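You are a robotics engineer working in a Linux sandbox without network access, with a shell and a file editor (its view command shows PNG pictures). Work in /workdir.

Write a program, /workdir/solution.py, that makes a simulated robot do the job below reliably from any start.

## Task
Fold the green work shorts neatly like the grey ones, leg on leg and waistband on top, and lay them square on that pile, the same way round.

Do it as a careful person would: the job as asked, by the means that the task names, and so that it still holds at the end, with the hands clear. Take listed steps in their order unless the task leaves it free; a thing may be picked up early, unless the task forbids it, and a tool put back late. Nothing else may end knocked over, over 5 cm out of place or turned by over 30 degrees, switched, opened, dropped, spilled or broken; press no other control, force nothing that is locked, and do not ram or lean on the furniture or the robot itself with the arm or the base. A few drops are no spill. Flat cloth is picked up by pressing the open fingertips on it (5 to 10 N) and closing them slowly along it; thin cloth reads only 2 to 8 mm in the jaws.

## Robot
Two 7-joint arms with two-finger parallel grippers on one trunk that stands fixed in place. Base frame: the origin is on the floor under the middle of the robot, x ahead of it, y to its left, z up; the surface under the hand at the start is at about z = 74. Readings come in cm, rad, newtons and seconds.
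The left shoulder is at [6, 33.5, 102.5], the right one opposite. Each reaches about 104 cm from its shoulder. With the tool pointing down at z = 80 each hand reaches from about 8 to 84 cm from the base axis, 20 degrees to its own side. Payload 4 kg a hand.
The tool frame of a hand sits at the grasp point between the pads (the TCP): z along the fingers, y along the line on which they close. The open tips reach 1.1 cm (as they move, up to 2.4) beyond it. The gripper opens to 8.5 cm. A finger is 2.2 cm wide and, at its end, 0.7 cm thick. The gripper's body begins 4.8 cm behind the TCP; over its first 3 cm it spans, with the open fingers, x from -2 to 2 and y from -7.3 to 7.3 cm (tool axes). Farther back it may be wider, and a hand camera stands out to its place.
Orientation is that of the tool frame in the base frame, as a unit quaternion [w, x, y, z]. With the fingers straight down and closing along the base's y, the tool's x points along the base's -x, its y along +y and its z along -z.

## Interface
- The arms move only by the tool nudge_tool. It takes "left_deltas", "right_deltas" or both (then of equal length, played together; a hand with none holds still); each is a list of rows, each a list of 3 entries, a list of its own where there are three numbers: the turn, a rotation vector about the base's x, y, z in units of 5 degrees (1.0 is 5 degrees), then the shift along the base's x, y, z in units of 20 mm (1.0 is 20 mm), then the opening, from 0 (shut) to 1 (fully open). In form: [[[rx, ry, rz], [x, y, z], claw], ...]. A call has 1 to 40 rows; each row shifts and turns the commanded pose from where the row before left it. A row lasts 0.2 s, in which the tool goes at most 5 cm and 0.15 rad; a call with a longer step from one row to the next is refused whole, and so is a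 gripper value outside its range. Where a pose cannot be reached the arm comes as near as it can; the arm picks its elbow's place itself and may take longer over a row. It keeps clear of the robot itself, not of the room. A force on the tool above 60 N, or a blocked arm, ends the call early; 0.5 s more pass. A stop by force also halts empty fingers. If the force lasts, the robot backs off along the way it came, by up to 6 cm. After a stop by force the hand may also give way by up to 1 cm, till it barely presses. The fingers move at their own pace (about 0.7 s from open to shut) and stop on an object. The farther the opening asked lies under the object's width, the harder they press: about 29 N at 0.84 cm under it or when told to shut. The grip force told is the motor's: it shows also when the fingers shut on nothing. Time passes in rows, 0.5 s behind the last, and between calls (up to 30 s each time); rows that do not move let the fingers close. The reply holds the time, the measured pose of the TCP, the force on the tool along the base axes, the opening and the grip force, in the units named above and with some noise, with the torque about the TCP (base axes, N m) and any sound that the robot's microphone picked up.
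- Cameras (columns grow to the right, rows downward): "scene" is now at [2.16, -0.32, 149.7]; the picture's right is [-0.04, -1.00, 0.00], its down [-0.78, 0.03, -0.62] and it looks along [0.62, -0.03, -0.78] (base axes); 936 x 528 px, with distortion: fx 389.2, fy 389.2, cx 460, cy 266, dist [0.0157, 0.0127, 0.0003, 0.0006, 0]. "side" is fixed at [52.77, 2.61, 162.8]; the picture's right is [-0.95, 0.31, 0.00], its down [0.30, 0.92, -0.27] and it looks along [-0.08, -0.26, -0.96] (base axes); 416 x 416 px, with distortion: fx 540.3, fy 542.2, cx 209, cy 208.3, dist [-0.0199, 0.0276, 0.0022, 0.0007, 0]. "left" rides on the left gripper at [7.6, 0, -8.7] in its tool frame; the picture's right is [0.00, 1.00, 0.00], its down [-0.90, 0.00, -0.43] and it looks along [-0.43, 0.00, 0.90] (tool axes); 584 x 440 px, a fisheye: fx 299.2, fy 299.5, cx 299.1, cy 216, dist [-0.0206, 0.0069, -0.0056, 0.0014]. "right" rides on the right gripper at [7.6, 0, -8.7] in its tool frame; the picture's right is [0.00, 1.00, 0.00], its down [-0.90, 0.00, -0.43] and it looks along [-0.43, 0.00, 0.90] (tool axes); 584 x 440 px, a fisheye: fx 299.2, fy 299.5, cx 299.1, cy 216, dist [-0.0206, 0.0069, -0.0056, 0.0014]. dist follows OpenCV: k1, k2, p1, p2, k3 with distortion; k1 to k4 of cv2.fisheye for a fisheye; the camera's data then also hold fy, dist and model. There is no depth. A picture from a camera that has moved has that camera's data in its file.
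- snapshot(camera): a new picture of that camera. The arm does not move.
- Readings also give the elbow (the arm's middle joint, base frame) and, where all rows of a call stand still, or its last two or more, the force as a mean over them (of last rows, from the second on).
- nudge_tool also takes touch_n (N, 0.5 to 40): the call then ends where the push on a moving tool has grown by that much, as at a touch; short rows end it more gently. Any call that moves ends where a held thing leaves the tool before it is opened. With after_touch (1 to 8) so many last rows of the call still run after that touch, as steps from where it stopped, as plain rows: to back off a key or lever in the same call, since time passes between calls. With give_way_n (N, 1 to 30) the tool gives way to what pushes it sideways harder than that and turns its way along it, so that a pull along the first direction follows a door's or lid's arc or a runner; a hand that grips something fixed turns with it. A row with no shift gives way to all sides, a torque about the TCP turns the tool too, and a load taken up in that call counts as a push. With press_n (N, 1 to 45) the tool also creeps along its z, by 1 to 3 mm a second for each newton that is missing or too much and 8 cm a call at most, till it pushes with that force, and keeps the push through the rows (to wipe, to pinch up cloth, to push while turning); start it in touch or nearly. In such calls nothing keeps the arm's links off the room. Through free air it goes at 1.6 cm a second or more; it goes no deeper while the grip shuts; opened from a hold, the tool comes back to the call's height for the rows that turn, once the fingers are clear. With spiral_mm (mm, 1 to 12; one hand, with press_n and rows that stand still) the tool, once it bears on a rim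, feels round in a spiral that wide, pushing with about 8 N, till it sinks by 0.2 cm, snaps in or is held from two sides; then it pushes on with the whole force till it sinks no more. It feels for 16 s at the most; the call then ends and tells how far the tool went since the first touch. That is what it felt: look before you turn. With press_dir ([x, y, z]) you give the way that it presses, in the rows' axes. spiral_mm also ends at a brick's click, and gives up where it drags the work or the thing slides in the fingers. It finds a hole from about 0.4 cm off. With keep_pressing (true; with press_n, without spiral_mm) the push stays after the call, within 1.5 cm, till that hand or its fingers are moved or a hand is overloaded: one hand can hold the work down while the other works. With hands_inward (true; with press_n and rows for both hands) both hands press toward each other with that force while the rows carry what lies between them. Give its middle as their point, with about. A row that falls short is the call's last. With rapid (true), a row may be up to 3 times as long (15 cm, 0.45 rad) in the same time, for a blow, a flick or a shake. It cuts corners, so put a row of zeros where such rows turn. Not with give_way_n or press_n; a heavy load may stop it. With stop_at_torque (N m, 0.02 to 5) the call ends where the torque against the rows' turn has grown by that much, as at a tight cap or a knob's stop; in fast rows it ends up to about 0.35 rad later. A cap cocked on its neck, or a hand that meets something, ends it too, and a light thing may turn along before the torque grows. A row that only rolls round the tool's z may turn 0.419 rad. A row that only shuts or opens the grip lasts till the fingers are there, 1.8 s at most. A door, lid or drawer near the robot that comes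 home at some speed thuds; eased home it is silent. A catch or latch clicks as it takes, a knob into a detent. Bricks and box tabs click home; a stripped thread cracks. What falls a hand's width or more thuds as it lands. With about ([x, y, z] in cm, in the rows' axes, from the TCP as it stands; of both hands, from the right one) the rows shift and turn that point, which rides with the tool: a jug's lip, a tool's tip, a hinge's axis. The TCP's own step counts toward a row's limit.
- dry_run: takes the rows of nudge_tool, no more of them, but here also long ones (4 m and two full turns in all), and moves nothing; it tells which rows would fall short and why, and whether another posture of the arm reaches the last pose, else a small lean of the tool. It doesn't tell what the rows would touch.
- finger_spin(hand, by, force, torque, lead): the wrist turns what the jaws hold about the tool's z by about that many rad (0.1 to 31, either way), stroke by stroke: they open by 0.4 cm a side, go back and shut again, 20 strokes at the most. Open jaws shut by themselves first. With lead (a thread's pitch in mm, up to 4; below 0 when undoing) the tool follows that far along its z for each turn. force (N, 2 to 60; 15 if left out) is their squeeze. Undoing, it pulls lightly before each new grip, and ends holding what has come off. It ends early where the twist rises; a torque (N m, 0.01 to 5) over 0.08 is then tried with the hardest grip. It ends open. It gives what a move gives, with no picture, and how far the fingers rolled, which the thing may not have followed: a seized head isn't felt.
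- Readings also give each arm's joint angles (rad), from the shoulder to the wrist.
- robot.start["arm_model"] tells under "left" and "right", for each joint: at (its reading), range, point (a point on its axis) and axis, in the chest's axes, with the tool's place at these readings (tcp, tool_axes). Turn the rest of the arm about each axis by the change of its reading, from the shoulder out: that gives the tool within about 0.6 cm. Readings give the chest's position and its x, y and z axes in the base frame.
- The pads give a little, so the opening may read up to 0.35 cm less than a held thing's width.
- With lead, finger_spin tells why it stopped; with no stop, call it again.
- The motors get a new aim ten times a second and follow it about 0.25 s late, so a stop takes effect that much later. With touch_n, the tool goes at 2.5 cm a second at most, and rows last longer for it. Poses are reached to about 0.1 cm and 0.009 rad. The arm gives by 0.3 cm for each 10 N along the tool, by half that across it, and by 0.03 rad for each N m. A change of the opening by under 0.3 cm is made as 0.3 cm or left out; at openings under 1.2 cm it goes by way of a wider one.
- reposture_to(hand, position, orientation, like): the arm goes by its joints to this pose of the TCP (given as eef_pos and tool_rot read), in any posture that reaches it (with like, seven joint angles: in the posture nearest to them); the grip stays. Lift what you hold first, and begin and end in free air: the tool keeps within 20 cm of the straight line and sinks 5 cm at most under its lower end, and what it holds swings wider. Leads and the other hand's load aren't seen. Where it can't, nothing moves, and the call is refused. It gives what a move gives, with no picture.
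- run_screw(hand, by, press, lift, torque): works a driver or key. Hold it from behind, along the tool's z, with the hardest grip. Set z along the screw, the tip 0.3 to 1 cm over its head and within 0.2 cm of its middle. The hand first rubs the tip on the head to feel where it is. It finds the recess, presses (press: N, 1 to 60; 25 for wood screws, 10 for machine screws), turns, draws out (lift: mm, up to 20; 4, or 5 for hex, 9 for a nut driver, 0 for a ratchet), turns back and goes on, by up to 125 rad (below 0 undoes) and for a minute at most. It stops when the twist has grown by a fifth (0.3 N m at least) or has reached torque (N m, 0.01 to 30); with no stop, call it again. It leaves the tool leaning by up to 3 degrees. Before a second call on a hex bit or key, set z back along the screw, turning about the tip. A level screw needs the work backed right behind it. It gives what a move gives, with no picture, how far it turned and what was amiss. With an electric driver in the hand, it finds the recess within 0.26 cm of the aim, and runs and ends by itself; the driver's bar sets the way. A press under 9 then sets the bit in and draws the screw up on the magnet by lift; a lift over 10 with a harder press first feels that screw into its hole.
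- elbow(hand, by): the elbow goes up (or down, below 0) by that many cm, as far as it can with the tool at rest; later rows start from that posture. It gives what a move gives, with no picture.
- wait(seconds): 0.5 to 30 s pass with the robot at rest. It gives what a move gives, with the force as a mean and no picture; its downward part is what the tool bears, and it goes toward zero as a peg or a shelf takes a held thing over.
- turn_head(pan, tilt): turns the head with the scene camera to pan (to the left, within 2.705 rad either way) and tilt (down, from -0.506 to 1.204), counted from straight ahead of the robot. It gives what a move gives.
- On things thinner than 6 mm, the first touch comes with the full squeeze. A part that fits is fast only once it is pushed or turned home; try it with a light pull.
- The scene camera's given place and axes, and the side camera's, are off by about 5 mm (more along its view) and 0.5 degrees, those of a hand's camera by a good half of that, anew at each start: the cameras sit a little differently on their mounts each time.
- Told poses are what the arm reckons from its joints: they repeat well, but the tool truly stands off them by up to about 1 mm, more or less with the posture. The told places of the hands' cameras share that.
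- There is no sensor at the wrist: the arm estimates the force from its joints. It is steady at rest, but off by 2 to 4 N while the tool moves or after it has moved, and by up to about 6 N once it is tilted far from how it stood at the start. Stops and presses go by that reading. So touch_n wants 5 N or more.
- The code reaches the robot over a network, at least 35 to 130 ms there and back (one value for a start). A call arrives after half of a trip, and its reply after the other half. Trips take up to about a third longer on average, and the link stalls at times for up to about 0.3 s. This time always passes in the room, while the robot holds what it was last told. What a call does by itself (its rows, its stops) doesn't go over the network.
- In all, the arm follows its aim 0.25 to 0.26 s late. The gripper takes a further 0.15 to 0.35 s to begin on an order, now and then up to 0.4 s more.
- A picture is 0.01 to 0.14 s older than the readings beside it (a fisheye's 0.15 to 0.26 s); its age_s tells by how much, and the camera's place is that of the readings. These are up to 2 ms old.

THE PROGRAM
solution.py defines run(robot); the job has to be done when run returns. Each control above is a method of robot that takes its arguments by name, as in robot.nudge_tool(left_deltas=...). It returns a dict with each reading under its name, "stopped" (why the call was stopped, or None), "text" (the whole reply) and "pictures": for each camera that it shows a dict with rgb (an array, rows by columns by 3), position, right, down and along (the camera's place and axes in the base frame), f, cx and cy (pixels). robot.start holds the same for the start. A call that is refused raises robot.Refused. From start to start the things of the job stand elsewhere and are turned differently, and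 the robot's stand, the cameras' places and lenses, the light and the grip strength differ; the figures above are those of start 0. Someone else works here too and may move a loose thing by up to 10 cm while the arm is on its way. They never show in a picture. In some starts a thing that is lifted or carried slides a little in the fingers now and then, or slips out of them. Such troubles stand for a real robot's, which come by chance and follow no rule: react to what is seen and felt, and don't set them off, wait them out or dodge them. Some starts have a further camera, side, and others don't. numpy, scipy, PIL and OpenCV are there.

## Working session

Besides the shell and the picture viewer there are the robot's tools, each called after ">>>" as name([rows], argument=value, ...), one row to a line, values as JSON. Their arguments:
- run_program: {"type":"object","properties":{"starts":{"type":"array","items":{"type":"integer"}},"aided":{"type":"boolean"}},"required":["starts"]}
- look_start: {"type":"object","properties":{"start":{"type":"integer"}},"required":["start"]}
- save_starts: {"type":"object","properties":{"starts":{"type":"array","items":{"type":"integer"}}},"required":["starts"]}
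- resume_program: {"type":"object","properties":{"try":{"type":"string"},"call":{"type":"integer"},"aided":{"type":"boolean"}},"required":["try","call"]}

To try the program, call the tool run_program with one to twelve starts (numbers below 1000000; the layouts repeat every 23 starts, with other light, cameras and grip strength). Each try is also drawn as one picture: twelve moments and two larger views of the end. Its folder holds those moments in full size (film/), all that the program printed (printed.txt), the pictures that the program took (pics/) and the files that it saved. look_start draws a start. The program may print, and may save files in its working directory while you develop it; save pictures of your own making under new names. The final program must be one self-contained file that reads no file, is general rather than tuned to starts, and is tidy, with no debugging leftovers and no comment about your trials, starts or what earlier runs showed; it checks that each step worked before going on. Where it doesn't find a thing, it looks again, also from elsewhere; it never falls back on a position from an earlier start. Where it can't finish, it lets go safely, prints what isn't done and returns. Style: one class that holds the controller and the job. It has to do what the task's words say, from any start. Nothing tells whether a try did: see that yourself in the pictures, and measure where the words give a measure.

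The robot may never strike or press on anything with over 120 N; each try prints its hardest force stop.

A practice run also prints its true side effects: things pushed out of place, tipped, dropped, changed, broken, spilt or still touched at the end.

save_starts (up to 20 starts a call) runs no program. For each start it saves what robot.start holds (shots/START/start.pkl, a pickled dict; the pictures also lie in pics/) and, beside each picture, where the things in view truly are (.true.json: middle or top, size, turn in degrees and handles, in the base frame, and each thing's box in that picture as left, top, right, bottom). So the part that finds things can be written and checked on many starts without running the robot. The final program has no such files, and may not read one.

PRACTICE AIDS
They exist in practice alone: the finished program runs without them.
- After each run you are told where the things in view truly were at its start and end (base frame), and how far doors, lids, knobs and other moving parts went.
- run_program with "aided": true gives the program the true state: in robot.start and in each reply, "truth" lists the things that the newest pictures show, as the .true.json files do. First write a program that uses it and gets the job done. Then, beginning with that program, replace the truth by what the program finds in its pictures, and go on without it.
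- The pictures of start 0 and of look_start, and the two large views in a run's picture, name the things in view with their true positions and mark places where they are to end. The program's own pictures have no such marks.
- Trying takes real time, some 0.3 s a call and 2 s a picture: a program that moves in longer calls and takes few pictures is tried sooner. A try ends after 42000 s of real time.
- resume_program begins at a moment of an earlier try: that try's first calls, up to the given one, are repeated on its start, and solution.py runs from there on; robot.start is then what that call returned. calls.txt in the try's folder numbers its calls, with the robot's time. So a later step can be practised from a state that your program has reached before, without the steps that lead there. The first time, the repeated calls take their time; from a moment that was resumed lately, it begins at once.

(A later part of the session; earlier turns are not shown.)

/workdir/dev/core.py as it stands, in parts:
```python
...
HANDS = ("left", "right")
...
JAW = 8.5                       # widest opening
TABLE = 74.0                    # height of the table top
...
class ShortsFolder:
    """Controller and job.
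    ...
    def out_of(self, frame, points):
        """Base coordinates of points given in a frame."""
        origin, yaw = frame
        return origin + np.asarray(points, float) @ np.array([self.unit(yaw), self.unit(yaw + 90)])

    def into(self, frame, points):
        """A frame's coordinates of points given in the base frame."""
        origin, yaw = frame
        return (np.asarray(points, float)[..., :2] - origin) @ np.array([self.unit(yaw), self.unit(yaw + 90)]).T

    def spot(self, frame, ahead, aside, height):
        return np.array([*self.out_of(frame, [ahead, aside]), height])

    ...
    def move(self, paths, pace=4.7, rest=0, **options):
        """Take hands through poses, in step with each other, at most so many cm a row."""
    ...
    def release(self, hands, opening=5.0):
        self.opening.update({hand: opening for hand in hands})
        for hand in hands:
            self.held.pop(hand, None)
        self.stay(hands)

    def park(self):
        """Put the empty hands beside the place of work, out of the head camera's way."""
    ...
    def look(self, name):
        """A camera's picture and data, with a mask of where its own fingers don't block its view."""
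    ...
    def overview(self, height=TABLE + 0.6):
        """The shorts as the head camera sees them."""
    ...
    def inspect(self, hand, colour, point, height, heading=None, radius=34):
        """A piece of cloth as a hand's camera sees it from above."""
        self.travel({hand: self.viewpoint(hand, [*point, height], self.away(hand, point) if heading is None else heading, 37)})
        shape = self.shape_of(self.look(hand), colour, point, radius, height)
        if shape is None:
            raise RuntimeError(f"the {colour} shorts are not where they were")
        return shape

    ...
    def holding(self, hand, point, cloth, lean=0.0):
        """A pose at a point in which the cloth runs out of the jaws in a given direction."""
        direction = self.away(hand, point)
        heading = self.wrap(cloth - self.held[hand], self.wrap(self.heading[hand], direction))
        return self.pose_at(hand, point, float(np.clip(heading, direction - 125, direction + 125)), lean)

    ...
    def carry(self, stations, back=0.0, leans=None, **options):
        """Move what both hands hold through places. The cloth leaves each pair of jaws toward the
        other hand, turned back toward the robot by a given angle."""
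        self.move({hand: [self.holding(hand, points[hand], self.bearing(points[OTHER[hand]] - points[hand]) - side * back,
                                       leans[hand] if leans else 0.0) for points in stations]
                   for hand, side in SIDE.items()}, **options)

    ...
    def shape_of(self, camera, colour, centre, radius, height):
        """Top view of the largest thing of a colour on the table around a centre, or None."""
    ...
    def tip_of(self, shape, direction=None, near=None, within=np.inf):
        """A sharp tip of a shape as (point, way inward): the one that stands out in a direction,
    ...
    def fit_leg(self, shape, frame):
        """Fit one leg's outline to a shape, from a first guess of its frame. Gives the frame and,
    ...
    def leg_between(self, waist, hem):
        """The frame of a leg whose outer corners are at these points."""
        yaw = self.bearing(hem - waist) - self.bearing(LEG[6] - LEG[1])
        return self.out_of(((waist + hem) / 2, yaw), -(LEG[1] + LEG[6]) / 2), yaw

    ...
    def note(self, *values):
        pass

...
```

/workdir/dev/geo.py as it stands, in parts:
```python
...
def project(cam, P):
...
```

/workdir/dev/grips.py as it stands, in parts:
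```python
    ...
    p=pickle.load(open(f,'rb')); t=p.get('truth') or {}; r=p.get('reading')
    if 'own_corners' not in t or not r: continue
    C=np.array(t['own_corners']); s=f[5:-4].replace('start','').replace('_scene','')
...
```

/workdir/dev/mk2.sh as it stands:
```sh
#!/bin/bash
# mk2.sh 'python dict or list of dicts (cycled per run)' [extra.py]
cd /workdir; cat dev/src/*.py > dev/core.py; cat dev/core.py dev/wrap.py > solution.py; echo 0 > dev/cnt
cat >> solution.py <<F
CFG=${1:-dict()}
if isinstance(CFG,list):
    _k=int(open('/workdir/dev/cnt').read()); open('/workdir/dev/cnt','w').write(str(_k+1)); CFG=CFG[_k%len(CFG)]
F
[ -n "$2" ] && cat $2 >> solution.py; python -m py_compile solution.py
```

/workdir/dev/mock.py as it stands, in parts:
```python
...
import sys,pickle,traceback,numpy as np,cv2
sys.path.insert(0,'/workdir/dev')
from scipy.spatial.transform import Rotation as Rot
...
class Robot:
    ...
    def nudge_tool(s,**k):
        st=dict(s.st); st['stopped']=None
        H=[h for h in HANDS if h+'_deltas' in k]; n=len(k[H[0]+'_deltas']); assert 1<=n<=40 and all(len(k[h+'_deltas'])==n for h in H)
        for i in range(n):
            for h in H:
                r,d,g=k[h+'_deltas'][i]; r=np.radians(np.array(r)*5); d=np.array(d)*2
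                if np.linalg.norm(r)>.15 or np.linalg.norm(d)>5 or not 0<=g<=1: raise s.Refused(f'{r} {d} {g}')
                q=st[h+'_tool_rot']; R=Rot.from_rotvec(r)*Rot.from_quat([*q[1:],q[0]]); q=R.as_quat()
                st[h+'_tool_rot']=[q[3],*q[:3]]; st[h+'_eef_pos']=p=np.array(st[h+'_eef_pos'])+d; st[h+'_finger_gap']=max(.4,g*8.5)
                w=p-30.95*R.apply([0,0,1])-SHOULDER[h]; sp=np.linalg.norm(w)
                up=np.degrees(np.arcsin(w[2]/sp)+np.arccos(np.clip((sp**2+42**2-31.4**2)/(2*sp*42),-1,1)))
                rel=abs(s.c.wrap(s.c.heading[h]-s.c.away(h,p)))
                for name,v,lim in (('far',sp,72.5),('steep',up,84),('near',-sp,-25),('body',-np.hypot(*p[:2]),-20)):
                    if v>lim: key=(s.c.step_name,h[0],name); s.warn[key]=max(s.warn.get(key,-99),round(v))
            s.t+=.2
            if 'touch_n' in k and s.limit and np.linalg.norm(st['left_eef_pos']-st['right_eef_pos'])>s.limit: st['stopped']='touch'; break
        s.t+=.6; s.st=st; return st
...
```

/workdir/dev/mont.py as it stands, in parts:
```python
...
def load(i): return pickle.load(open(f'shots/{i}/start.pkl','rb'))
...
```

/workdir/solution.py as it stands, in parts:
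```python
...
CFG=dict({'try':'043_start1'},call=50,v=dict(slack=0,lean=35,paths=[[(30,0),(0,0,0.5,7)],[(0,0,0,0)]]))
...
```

```bash
cd /workdir && cat > dev/x4.py <<'E'
def fold_legs(self):
    V=CFG['v']
    def at(leg, left, right, shift=0):
        return {"left": self.spot(leg, 1.1+shift, left[0], TABLE+left[1]), "right": self.spot(leg, 44.0+shift, right[0], TABLE+right[1])}
    def near():
        shape = self.overview(TABLE + 1.0)
        down, out = self.into(self.leg, shape["cells"]).T
        e=[out[abs(down - d) < 1].min(initial=99) - np.interp(d,[30,45.5],[0,5]) for d in (2,6,10,16,22,28,34,38,41,43)]
        self.note("near", np.array(e)); return e
    corners = dict(zip(HANDS, self.out_of(self.crease, [[15, 23], [28, -22]])))
    leg = self.leg_between(*corners.values()); s=V['shift']
    self.carry([at(leg, (-2, 14), (-1, 23), s), at(leg, (2, 13), (5, 20), s), at(leg, (8, 12), (15, 17), s)], back=65, pace=3.5)
    for hand, expected in corners.items():
        corners[hand] = self.tip_of(self.shape_of(self.look(hand), "green", expected, 14, TABLE + 0.5), near=expected, within=8)[0]
    self.leg = self.leg_between(*corners.values())
    self.note("close", *[self.into(self.crease, point) for point in corners.values()], np.linalg.norm(np.subtract(*corners.values())))
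    near()
    self.carry([at(self.leg, (11.5, 8), (23, 9))], back=65, pace=3)
    near()
    L={h:V.get('lean',0) for h in HANDS}
    self.carry([at(self.leg, (13.3, 7), (25.7, 8))], back=65, pace=3, leans=L)
    near()
    self.carry([at(self.leg, (13.6, 1.8), (26, 1.8))], back=65, pace=3, leans=L)
    self.release(HANDS)
    self.park()
    near()
    self.opening['right']=JAW
    shape = self.inspect("right", "green", self.out_of(self.leg, [24, 14]), TABLE + 0.7, self.leg[1] + 90)
    down, out = self.into(self.leg, shape["cells"]).T
    self.note("nearhand",np.array([out[abs(down - d) < 1].min(initial=99) - np.interp(d,[30,45.5],[0,5]) for d in (2,6,10,16,22,28,34,38,41,43)]))
    self.leg, depths = self.fit_leg(shape, self.leg)
    self.note("half", shape["area"], *[np.array([depth.min(), depth.max()]) for depth in depths])
ShortsFolder.fold_legs=fold_legs
E
bash dev/mk2.sh "dict({'try':'050_start1'},call=54,v=dict(shift=3,lean=35))" dev/x4.py
```

```text
(no output)
```

>>> resume_program(try="050_start1", call=54, aided=true)

```text
start 1: the program ran to its end; ended at 123 s after 15 calls; force stops 0; side effects: none; picture: runs/051_start1/film.png
truly, at the start (base frame, cm): green shorts middle [58.1, -19.5, 77.3], its own corners (two of the hem, then the upper outer ends) [[53.4, -18.3, 74.1], [53.3, -30.0, 74.1], [64.1, -32.0, 74.4], [67.5, -17.2, 74.3]], the middle of its top edge [59.8, -27.3, 74.1], 19% lying open; notched end middle [45.6, 30.6, 82.5], turned -91.0 degrees; sample box middle [64.1, 30.7, 82.6], turned -91.0 degrees; plain end middle [45.7, 35.4, 82.5], turned -91.0 degrees; folded grey shorts middle [50.2, -59.4, 76.4], turned -90.0 degrees; folded grey shorts middle [48.3, -60.9, 74.8], turned -92.0 degrees
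truly, at the end (base frame, cm): green shorts middle [50.8, -16.9, 74.9], its own corners (two of the hem, then the upper outer ends) [[68.3, -36.3, 74.7], [72.5, -34.9, 74.6], [49.7, 6.6, 75.3], [48.1, 4.1, 77.9]], the middle of its top edge [31.9, 0.9, 74.9], 47% lying open; notched end middle [45.6, 30.6, 82.5], turned -91.0 degrees; plain end middle [45.7, 35.4, 82.5], turned -91.0 degrees; sample box middle [64.1, 30.7, 82.6], turned -91.0 degrees; plywood back middle [47.6, 53.5, 81.1], turned -91.0 degrees
```

```bash
cd /workdir; r=051; python dev/top.py 3 0.15 25 85 -55 25 runs/${r}_start1/p03* runs/${r}_start1/p04* runs/${r}_start1/p05* runs/${r}_start1/p06* runs/${r}_start1/p07*; cat runs/${r}_start1/log.txt
```

```text
== fold_legs at call 54 t=0
  55 t=105/20  l [42.0, 0.7, 88.3] F[0, -1, -2] g0.32 r [59.2, -39.3, 93.4] F[-2, 1, 1] g0.27  
  56 snap p01 left [[59.5, -40.5, 87.5], [72.3, -34.9, 75.0], [49.7, 6.6, 75.4], [43.1, -0.6, 86.8]] 91.8
  57 snap p02 right [[59.5, -40.5, 87.6], [72.3, -34.9, 75.0], [49.7, 6.6, 75.4], [43.1, -0.7, 86.8]] 91.8
   # close [13.1, 22.6] [28.0, -22.2] 47.2
  58 t=106/32   
  59 snap p03 scene [[59.5, -40.6, 87.6], [72.3, -34.9, 75.0], [49.7, 6.6, 75.4], [43.1, -0.7, 86.9]] 91.8
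   # near [-0.8, -1.2, -1.1, -1.0, -0.8, -0.1, -1.6, -3.9, -5.5, -4.4]
  60 t=108/49  l [43.0, 3.2, 84.4] F[1, -1, 0] g0.32 r [66.1, -34.7, 85.4] F[-1, -2, 0] g0.27  
  61 snap p04 scene [[65.5, -36.6, 80.6], [72.3, -34.9, 75.0], [49.7, 6.6, 75.4], [44.5, 2.2, 82.9]] 84.1
   # near [-1.4, -1.6, -1.2, -0.8, -0.3, 1.1, -0.8, -2.7, -4.1, -3.7]
  62 t=110/69  l [43.6, 4.5, 83.0] F[0, 1, 0] g0.32 r [67.3, -34.0, 84.0] F[-4, -1, -3] g0.27  
  63 snap p05 scene [[68.1, -36.0, 80.4], [72.4, -34.9, 74.9], [49.7, 6.6, 75.4], [46.2, 2.9, 82.5]] 83.7
   # near [-0.3, -0.6, 0.2, 1.0, 1.6, 2.6, 1.1, -0.4, -1.7, -2.3]
  64 t=112/84  l [43.9, 4.6, 77.7] F[0, 2, 1] g0.32 r [67.7, -33.8, 77.8] F[-1, 0, 1] g0.32  
  65 t=113/97  l [43.8, 4.6, 77.7] F[-1, 2, 0] g4.96 r [67.7, -33.8, 77.8] F[0, 0, 2] g5.0  
  66 t=118/116  l [41.7, 26.0, 102.3] F[1, 0, 0] g4.96 r [44.4, -59.8, 102.3] F[0, -1, 0] g5.0  
  67 snap p06 scene [[68.3, -36.3, 74.7], [72.5, -34.9, 74.6], [49.7, 6.6, 75.3], [48.1, 4.1, 77.9]] 78.8
   # near [-0.3, -0.5, -0.0, 0.7, 1.2, 2.5, 0.6, -1.0, -1.9, -2.3]
  68 t=122/121  r [48.0, -19.5, 102.7] F[0, 0, 1] g8.52  
  69 snap p07 right [[68.3, -36.3, 74.7], [72.5, -34.9, 74.6], [49.7, 6.6, 75.3], [48.1, 4.1, 77.9]] 78.8
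   # nearhand [-0.4, -0.3, -0.1, 0.1, 0.6, 1.8, 1.0, -0.4, -1.2, -1.8]
   # half 1164.4 [-0.5, 0.7] [0.3, 0.4] [0.7, 1.0] [-0.4, 0.7] [-0.6, 1.0] [-0.3, 0.6] [-1.6, 1.1] [-1.1, 2.2] [-1.2, 1.1]
END
```

View /workdir/out/a.png

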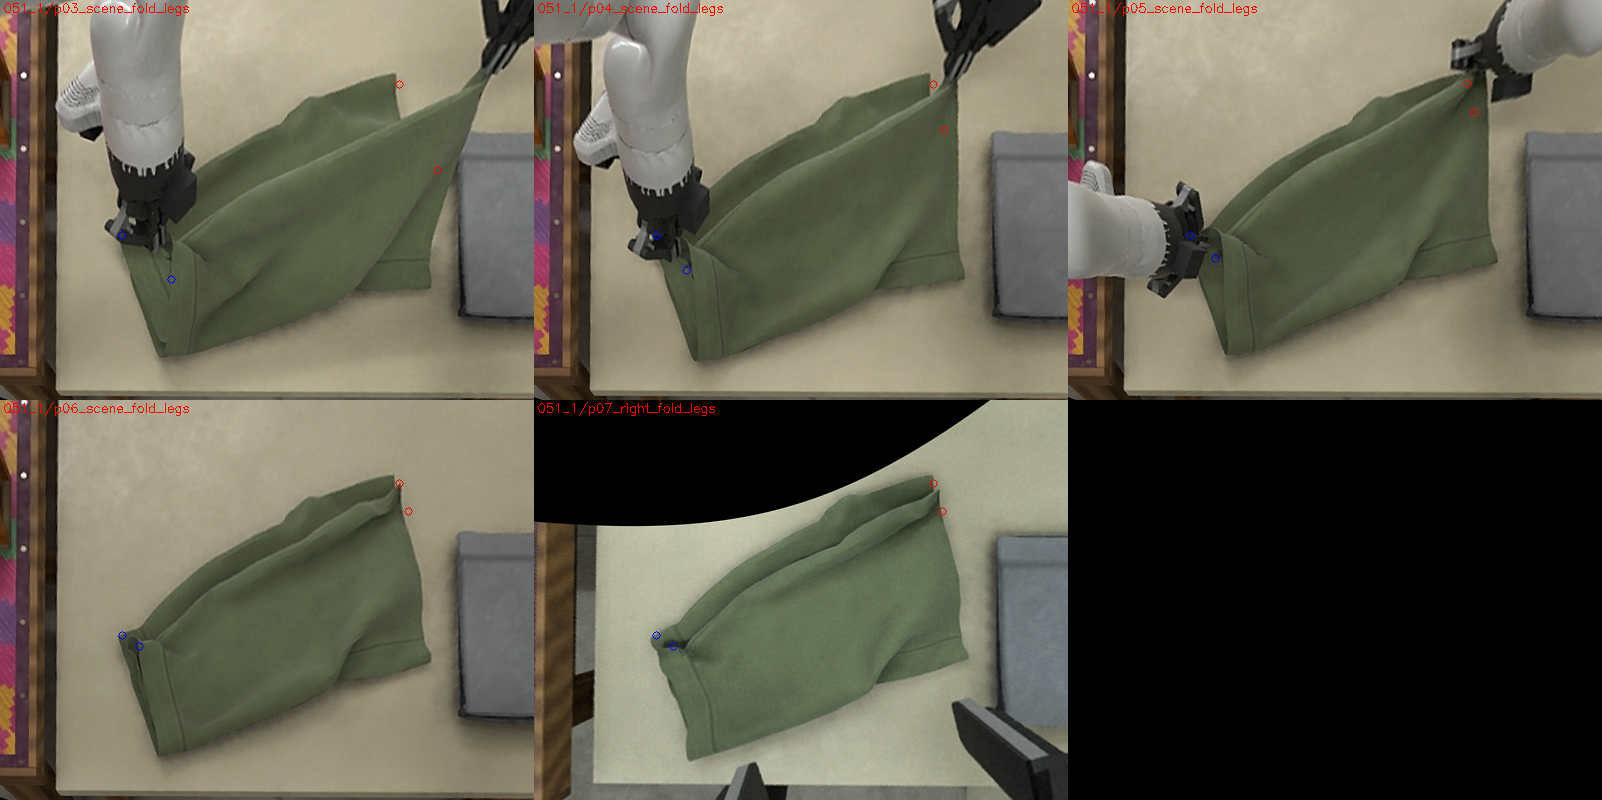

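```bash
cd /workdir && cat > dev/x4.py <<'E'
def fold_legs(self):
    V=CFG['v']
    def at(leg, left, right):
        return {h: self.spot(leg, p[0], p[1], TABLE+p[2]) for h,p in zip(HANDS,(left,right))}
    def near():
        shape = self.overview(TABLE + 1.0)
        down, out = self.into(self.leg, shape["cells"]).T
        e=[out[abs(down - d) < 1].min(initial=99) - np.interp(d,[30,45.5],[0,5]) for d in (2,6,10,16,22,28,34,38,41,43)]
        self.note("near", np.array(e)); return e
    self.leg = self.leg_between(*self.out_of(self.crease, [[13.3, 22.7], [28, -22.2]]))
    for path in V['paths']:
        P_={h:[] for h in HANDS}
        for l,r in path:
            pts=at(self.leg,l,r)
            for h,p,c in zip(HANDS,(l,r),V['cloth']):
                P_[h].append(self.holding(h,pts[h],self.leg[1]+c,p[3] if len(p)>3 else 0))
        self.move(P_,pace=3)
        near()
    self.release(HANDS)
    self.park()
    self.opening['right']=JAW
    shape = self.inspect("right", "green", self.out_of(self.leg, [24, 14]), TABLE + 0.7, self.leg[1] + 90)
    self.leg, depths = self.fit_leg(shape, self.leg)
    self.note("half", shape["area"], *[np.array([depth.min(), depth.max()]) for depth in depths])
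ShortsFolder.fold_legs=fold_legs
E
cat > dev/v.sh <<'E'
#!/bin/bash
cd /workdir; d=$(ls -d runs/${1}_*); python dev/top.py 4 0.2 25 87 -52 22 $d/p*.pkl; grep -v 'snap.*scene' $d/log.txt | cut -c1-200
E
bash dev/mk2.sh "dict({'try':'050_start1'},call=54,v=dict(cloth=(-50,-135),paths=[[((1.5,6,12),(44,0,23)),((1.1,13,6),(41,6,22))],[((1.1,14.5,1.8),(35,12,20))],[((1.1,14.5,1.8),(35,20,14))],[((1.1,14.5,1.8),(39,25.5,8)),((1.1,14.5,1.8),(43,27,1.8))]]))" dev/x4.py
```

```text
(no output)
```

>>> resume_program(try="050_start1", call=54, aided=true)

```text
start 1: the program ran to its end; ended at 122 s after 13 calls; force stops 0; side effects: none; picture: runs/052_start1/film.png
truly, at the start (base frame, cm): green shorts middle [58.1, -19.5, 77.3], its own corners (two of the hem, then the upper outer ends) [[53.4, -18.3, 74.1], [53.3, -30.0, 74.1], [64.1, -32.0, 74.4], [67.5, -17.2, 74.3]], the middle of its top edge [59.8, -27.3, 74.1], 19% lying open; notched end middle [45.6, 30.6, 82.5], turned -91.0 degrees; sample box middle [64.1, 30.7, 82.6], turned -91.0 degrees; plain end middle [45.7, 35.4, 82.5], turned -91.0 degrees; folded grey shorts middle [50.2, -59.4, 76.4], turned -90.0 degrees; folded grey shorts middle [48.3, -60.9, 74.8], turned -92.0 degrees
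truly, at the end (base frame, cm): green shorts middle [50.3, -16.6, 74.9], its own corners (two of the hem, then the upper outer ends) [[67.9, -35.2, 74.9], [72.5, -34.9, 74.6], [50.2, 6.7, 75.4], [48.3, 3.0, 77.8]], the middle of its top edge [32.2, 1.9, 74.5], 48% lying open; notched end middle [45.6, 30.6, 82.5], turned -91.0 degrees; plain end middle [45.7, 35.4, 82.5], turned -91.0 degrees; sample box middle [64.1, 30.7, 82.6], turned -91.0 degrees; plywood back middle [47.6, 53.5, 81.1], turned -91.0 degrees
```

```bash
cd /workdir; bash dev/v.sh 052
```

```text
== fold_legs at call 54 t=0
  55 t=105/22  l [44.7, 3.8, 82.4] F[0, -1, 1] g0.32 r [49.0, -36.6, 98.5] F[0, -2, -1] g0.27  
  56 t=106/35   
   # near [-1.9, -2.6, -2.9, -3.1, -2.9, -2.3, -3.9, -6.0, -7.3, -4.4]
  58 t=108/53  l [46.0, 4.2, 78.2] F[0, 1, 1] g0.32 r [53.2, -29.0, 96.4] F[-1, -2, 0] g0.27  
   # near [-1.3, -1.9, -2.2, -2.3, -2.4, -1.6, -3.1, -4.8, -5.9, -3.5]
  60 t=109/71  l [46.0, 4.2, 78.3] F[0, 0, 0] g0.32 r [60.7, -26.9, 90.4] F[0, -3, 0] g0.27  
   # near [-1.2, -1.9, -2.2, -2.3, -2.2, -1.4, -1.9, -3.2, -4.0, -3.5]
  62 t=112/93  l [46.0, 4.2, 78.2] F[1, 1, 0] g0.32 r [69.7, -32.5, 78.2] F[-1, -1, 0] g0.27  
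   # near [0.1, -0.2, -0.4, -0.5, 0.2, 1.7, -0.0, -1.5, -2.4, -2.8]
  64 t=114/112  l [46.0, 4.2, 78.1] F[0, 0, 0] g4.96 r [69.7, -32.5, 78.3] F[0, -1, 0] g5.0  
  65 t=117/126  l [41.7, 26.0, 102.4] F[2, 0, -2] g4.96 r [44.6, -59.8, 102.4] F[-1, -2, 0] g5.0  
  66 t=121/129  r [47.9, -19.5, 102.7] F[-2, -1, 0] g8.48  
  67 snap p05 right [[67.9, -35.2, 74.9], [72.5, -34.9, 74.6], [50.2, 6.7, 75.4], [48.3, 3.0, 77.8]] 78.6
   # half 1177.8 [-0.5, 1.1] [0.7, 0.8] [0.9, 1.1] [-0.2, 0.8] [-0.5, 1.2] [0.2, 0.7] [-1.9, 1.2] [-0.6, 2.5] [-0.5, 1.1]
END
```

View /workdir/out/a.png

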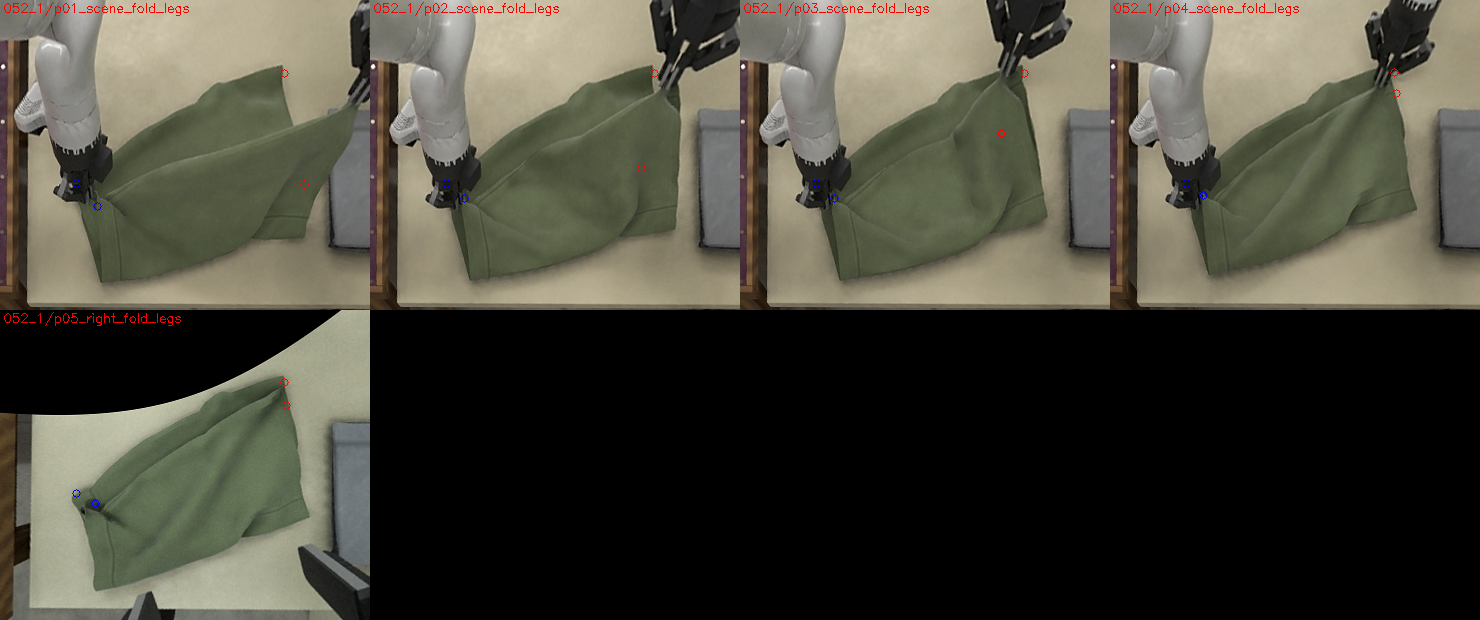

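```bash
cd /workdir && ls runs/051_start1/film runs/051_start1/pics; python -c "
import cv2,glob,numpy as np
F=sorted(glob.glob('runs/051_start1/film/*'));print([cv2.imread(f).shape for f in F][:3])
"; python dev/top.py 3 0.14 0 72 0 92 r:runs/051_start1/p01* r:runs/051_start1/p02* r:runs/052_start1/p05*
```

```text
runs/051_start1/film:
00_91s.png
01_98s.png
02_98s.png
03_105s.png
04_106s.png
05_108s.png
06_108s.png
07_110s.png
08_118s.png
09_118s.png
10_118s.png
11_123s.png

runs/051_start1/pics:
073_left.json
073_left.png
074_right.json
074_right.png
076_scene.json
076_scene.png
078_scene.json
078_scene.png
080_scene.json
080_scene.png
085_scene.json
085_scene.png
087_right.json
087_right.png
[(400, 640, 3), (400, 640, 3), (400, 640, 3)]
```

View /workdir/runs/051_start1/film.png

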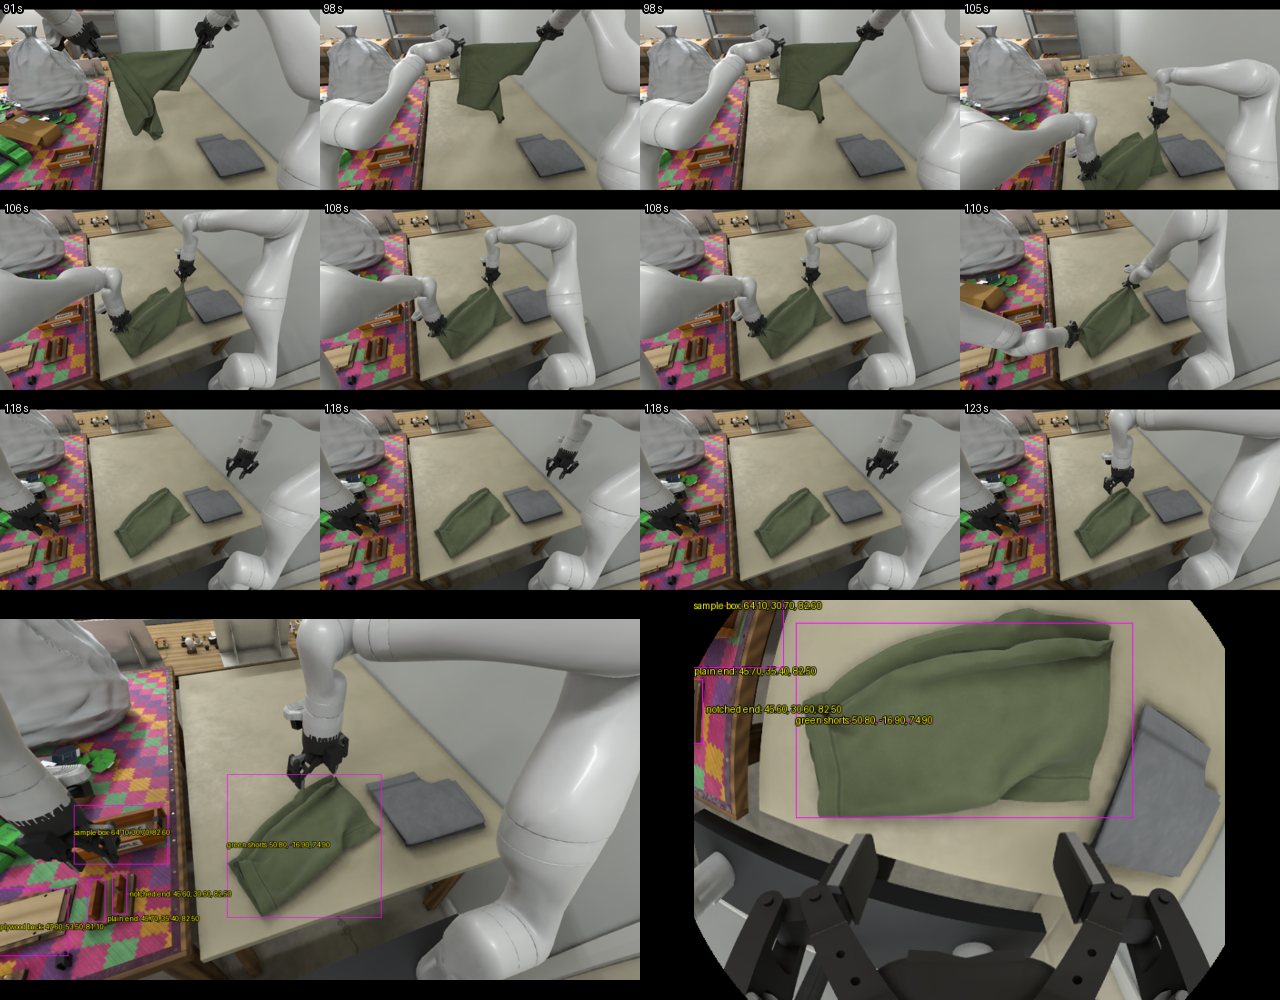

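```bash
cd /workdir && ls dev/src_v1; grep -n "def \|\"\"\"" dev/src_v1/30* dev/src_v1/40* | cut -c1-190 | tail -50; sed -n '/def lay_flat/,/^    def [a-z_]*(self):$/p' dev/src_v1/*.py | head -40
```

```text
00_head.py
10_motion.py
20_sight.py
30_spread.py
90_job.py
dev/src_v1/30_spread.py:3:    def survey(self):
dev/src_v1/30_spread.py:4:        """Find the table and the pile, and choose the place of work."""
dev/src_v1/30_spread.py:17:    def runway(self, frame):
dev/src_v1/30_spread.py:18:        """Between which distances ahead in a frame both hands can carry the seam to lay it down."""
dev/src_v1/30_spread.py:25:    def choose_work(self, pile_corner):
dev/src_v1/30_spread.py:26:        """The frame in which the spread shorts are on the free table and best within reach."""
dev/src_v1/30_spread.py:29:        def score(frame):
dev/src_v1/30_spread.py:46:    def take_corner(self):
dev/src_v1/30_spread.py:47:        """The left hand takes the sharpest tip of the shorts, however they lie."""
dev/src_v1/30_spread.py:57:    def hang(self, hand, aside):
dev/src_v1/30_spread.py:58:        """Let the shorts hang from one hand; gives how far down they reach."""
dev/src_v1/30_spread.py:69:    def trail(self, hand, places):
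dev/src_v1/30_spread.py:70:        """Take one hand through places in the frame of work, with the cloth trailing behind it."""
dev/src_v1/30_spread.py:76:    def take_lowest(self):
dev/src_v1/30_spread.py:77:        """Let the shorts hang from the newest grip, trail their lowest tip on the table and take it."""
dev/src_v1/30_spread.py:88:    def stretch(self):
dev/src_v1/30_spread.py:89:        """Draw the two tips apart: their distance and the way the shorts hang tell which corners they are."""
dev/src_v1/30_spread.py:105:    def lay_roughly(self):
dev/src_v1/30_spread.py:111:    def take_apex(self):
dev/src_v1/30_spread.py:112:        """Held by a waist corner (left) and the far hem corner, the shorts hang in a point: the other hem corner."""
dev/src_v1/30_spread.py:118:    def take_waist(self):
dev/src_v1/30_spread.py:119:        """Held by both hem corners, the shorts hang with the waist down."""
dev/src_v1/30_spread.py:125:    def hand_over(self):
dev/src_v1/30_spread.py:126:        """The right hand has a waist corner: lay it down for the left hand."""
dev/src_v1/30_spread.py:135:    def lay_flat(self):
dev/src_v1/30_spread.py:136:        """Held by one side seam, the shorts hang open: trail them onto the table, far enough to draw out the lower leg."""
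dev/src_v1/30_spread.py:148:    def take_far_seam(self):
dev/src_v1/30_spread.py:149:        """Take the waist and hem corners of the far leg."""
dev/src_v1/30_spread.py:159:    def draw_flat(self):
dev/src_v1/30_spread.py:160:        """Draw the shorts away by the far leg, so that the near leg lies flat on the table."""
dev/src_v1/30_spread.py:168:    def fold_legs(self):
dev/src_v1/30_spread.py:169:        """Lay the far leg on the near one."""
dev/src_v1/30_spread.py:188:    def smooth_seam(self):
dev/src_v1/30_spread.py:189:        """Brush the upper leg's side seam out flat."""
    def lay_flat(self):
        """Held by one side seam, the shorts hang open: trail them onto the table, far enough to draw out the lower leg."""
        work, span = self.work, self.span() - 1.2
        far, near = self.runway(work)
        self.note("lay", far, near, *self.into(self.table, work[0]), work[1] - self.table[1])
        self.carry([(work, 26, 0, 135, span), (work, far, 0, 135, span)], rest=2)
        self.carry([(work, ahead, 0, height, span) for ahead, height in (
            (far - 4, 131), (far - 17, 124), (near + 12, 87), (near + 3, 79), (near, TABLE + 1.5))], pace=4.2)
        self.release(HANDS)
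        return self.take_far_seam

    # ----------------------------------------------------------------- folding

    def take_far_seam(self):grep: dev/src_v1/40*: No such file or directory
```

```bash
cd /workdir && sed -n 146,215p dev/src_v1/30_spread.py; cat dev/x1.py dev/x2.py | head -70
```

```text
    # ----------------------------------------------------------------- folding

    def take_far_seam(self):
        """Take the waist and hem corners of the far leg."""
        work = self.work
        self.park()
        shape = self.overview()
        tips = {"left": self.tip_of(shape, work[1] + 65), "right": self.tip_of(shape, work[1] - 15)}
        self.note("far", *[self.into(work, point) for point, _ in tips.values()], "area", shape["area"])
        chord = self.bearing(tips["left"][0] - tips["right"][0])
        self.pinch_tips(tips, along=chord)
        return self.draw_flat

    def draw_flat(self):
        """Draw the shorts away by the far leg, so that the near leg lies flat on the table."""
        work = self.work
        self.move({hand: self.raised(self.pose_now(hand), 3) for hand in HANDS})
        places = {"left": (35, 29, 80), "right": (52, -9, 89)}
        self.move({hand: self.holding(hand, self.spot(work, *place), work[1] + 25 - 90 * SIDE[hand])
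                   for hand, place in places.items()}, pace=3)
        return self.fold_legs

    def fold_legs(self):
        """Lay the far leg on the near one."""
        work = self.work
        shape = self.overview()
        waist, hem = (self.tip_of(shape, near=self.out_of(work, place), within=12)[0] for place in ([0, 23], [0, -23]))
        yaw = self.bearing(hem - waist) + self.bearing(LEG[6] - LEG[1])
        leg = (self.out_of(((waist + hem) / 2, yaw), (LEG[1] + LEG[6]) / 2 * [-1, 1]), yaw)
        self.note("near", self.into(work, waist), self.into(work, hem), np.linalg.norm(hem - waist), yaw - work[1])
        grips = {"left": (1.1, 17.2, 0.8), "right": (44.4, 28.5, 0.7)}
        paths = {hand: [self.holding(hand, self.spot(leg, down, out * np.cos(turn), TABLE + 1.8 + rise * out * np.sin(turn)),
                                     yaw + 90 - 90 * SIDE[hand] + 14 * np.cos(turn))
                        for turn in np.radians([50, 75, 100, 125, 150, 168, 180])]
                 for hand, (down, out, rise) in grips.items()}
        self.move({hand: path[:-1] for hand, path in paths.items()}, pace=3.5)
        self.look("left"), self.look("right")
        self.move({hand: path[-1] for hand, path in paths.items()}, pace=3.5)
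        self.release(HANDS)
        self.leg = leg
        return self.smooth_seam

    def smooth_seam(self):
        """Brush the upper leg's side seam out flat."""
        self.park()
        self.overview()
        self.sweep(self.leg, {"left": [[13, -12], [13, -28]], "right": [[33, -16], [33, -33]]}, TABLE + 1.7)
        self.park()
        self.overview()
        return None

def take_far_seam(self):
    work = self.work
    self.park()
    shape = self.overview()
    tips = {"left": self.tip_of(shape, work[1] + 65), "right": self.tip_of(shape, work[1] - 15)}
    chord = self.bearing(tips["left"][0] - tips["right"][0])
    self.pinch_tips(tips, along=chord-CFG.get('jaw',0), inside=CFG.get('inside',1.6), opening=CFG.get('op',5))
    for h in HANDS: self.held[h]+=CFG.get('jaw',0)
    return self.draw_flat
def fold_legs(self):
    work = self.work
    shape = self.overview()
    waist, hem = (self.tip_of(shape, near=self.out_of(work, place), within=12)[0] for place in ([0, 23], [0, -23]))
    yaw = self.bearing(hem - waist) + self.bearing(LEG[6] - LEG[1])
    leg = (self.out_of(((waist + hem) / 2, yaw), (LEG[1] + LEG[6]) / 2 * [-1, 1]), yaw)
    a,b=CFG['slack']
    grips = {"left": (1.1, 17.2, 0.8,a), "right": (44.4, 28.5, CFG.get('rise',.7),-b)}
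    paths = {hand: [self.holding(hand, self.spot(leg, down+sl*k, out * np.cos(turn), TABLE + 1.8 + rise * out * np.sin(turn)),
                                 yaw + 90 - 90 * SIDE[hand] + 14 * np.cos(turn))
                    for turn,k in zip(np.radians([50, 75, 100, 125, 150, 170, 180]),[1,1,1,1,1,.8,0])]
             for hand, (down, out, rise,sl) in grips.items()}
    self.move({hand: path[:3] for hand, path in paths.items()}, pace=3.5)
    self.look('scene')
    self.move({hand: path[3:] for hand, path in paths.items()}, pace=CFG.get('pace',3.5))
    self.release(HANDS)
    self.leg = leg
    self.park(); self.overview()
Dev.take_far_seam=take_far_seam; Dev.fold_legs=fold_legs
def inspect(self, hand, colour, point, heading, height, radius=34):
    self.travel({hand: self.viewpoint(hand, [*point, height], heading, 37)})
    return self.shape_of(self.look(hand), colour, point, radius, height)
def measure(self):
    self.opening['right']=JAW
    p=self.out_of(self.table,[23.5,-75])
    self.pile=self.measure_parcel(inspect(self,'right','grey',p,self.table[1],PILE),self.table[1]); P(self.pile)
    p=self.out_of(self.leg,[24,-14])
    shape=inspect(self,'right','green',p,self.leg[1]+90,TABLE+.7)
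    P(self.leg)
    self.leg,d=self.fit_leg(shape,self.leg,[(i,(i+1)%9) for i in range(9)]); P(self.leg,[np.round(x,1).tolist() for x in d])
    return self.take_middle
def take_middle(self):
    leg=self.leg; op=CFG.get('op',5.5); self.opening.update({h:op for h in HANDS})
    outs={'left':2.2,'right':CFG.get('out',25.8)}
    poses={h:self.touch_pose(h,self.out_of(leg,[25.5,-o]),leg[1]+90+(CFG.get('skew',0) if h=='right' else 0),op,TABLE+1.0,give=40 if h=='left' else 10) for h,o in outs.items()}
    self.travel({h:self.raised(p,8) for h,p in poses.items()})
    self.shut_on_cloth(poses,CFG.get('press',8))
    self.held={h:leg[1]-p[3] for h,p in poses.items()}
    self.look('right')
    self.outs=outs
    self.move({h:[self.holding(h,self.spot(leg,25.5,-o,z),leg[1]) for z in (80,92)] for h,o in outs.items()},pace=3.5)
    self.look('scene'); self.look('right')
    return self.put
def put(self):
    leg=self.leg; a,b=self.outs.values(); pile=self.pile['frame']
    start=(self.out_of(leg,[25.5,-(a+b)/2]),leg[1])
    fr=lambda X:(self.out_of(pile,[X,-(a+b)/2]),pile[1])
    end=fr(29)
    st=[(start,104)]+[((start[0]+f*(end[0]-start[0]),start[1]+f*(end[1]-start[1])),108) for f in (.33,.67,1)]
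    def go(st,**k): self.move({h:[self.holding(h,self.spot(f,0,SIDE[h]*(b-a)/2,z),f[1]) for f,z in st] for h in HANDS},**k)
    go(st,pace=3.5); self.turn_head(self.spot(pile,13,-5,PILE)); self.look('scene')
    go([(fr(X),z) for X,z in ((29,103),(19,95),(9,87),(1.5,79.5))],pace=3); self.look('scene')
    self.release(HANDS)
    self.move({h:self.raised(self.pose_now(h),6) for h in HANDS})
    self.park(); self.opening['right']=JAW
    g=self.measure_parcel(inspect(self,'right','green',self.out_of(pile,[13,-15]),pile[1],PILE+1.6),pile[1]); P(g,self.into(pile,g['frame'][0]),g['frame'][1]-pile[1])
    self.park(); self.look('scene')
Dev.measure=measure; Dev.take_middle=take_middle; Dev.put=put
```

```bash
cd /workdir && cat > dev/crop.py <<'E'
"""crop.py cols files: crops of the region round both hands"""
import sys,pickle,glob; sys.path.insert(0,'/workdir/dev')
from geo import *
cols=int(sys.argv[1]); ims=[]; W=1560//cols; H=W*3//4
for g in sys.argv[2:]:
  for f in sorted(glob.glob(g)):
    p=pickle.load(open(f,'rb')); r=p['reading']; u=project(p,[r['left_eef_pos'],r['right_eef_pos']]); c=u.mean(0); w=max(np.linalg.norm(u[0]-u[1])*1.35,120)
    s=W/w; M=np.float32([[s,0,W/2-s*c[0]],[0,s,H*.25-s*c[1]]]); im=cv2.warpAffine(p['rgb'][:,:,::-1].copy(),M,(W,H))
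    im=np.clip(255*(im/255.)**.7,0,255).astype(np.uint8)
    for k,q in enumerate(project(p,(p.get('truth') or {}).get('own_corners',np.zeros((0,3))))): cv2.circle(im,tuple(np.int32(M@[*q,1])),4,(0,0,255) if k<2 else (255,0,0),1)
    cv2.putText(im,f[5:-4].replace('start',''),(3,12),0,.42,(0,0,255),1); ims.append(im)
while len(ims)%cols: ims.append(ims[0]*0)
cv2.imwrite('/workdir/out/a.png',np.vstack([np.hstack(ims[i:i+cols]) for i in range(0,len(ims),cols)]))
E
python dev/crop.py 4 runs/036_start0/p15* runs/036_start1/p11* runs/036_start11/p11* runs/036_start17/p11* runs/036_start7/p21* runs/043_start1/p13* runs/043_start1/p14* runs/049_start1/p01* runs/043_start11/p13* runs/043_start11/p23* runs/043_start17/p13* runs/043_start17/p28*
```

```text
(no output)
```

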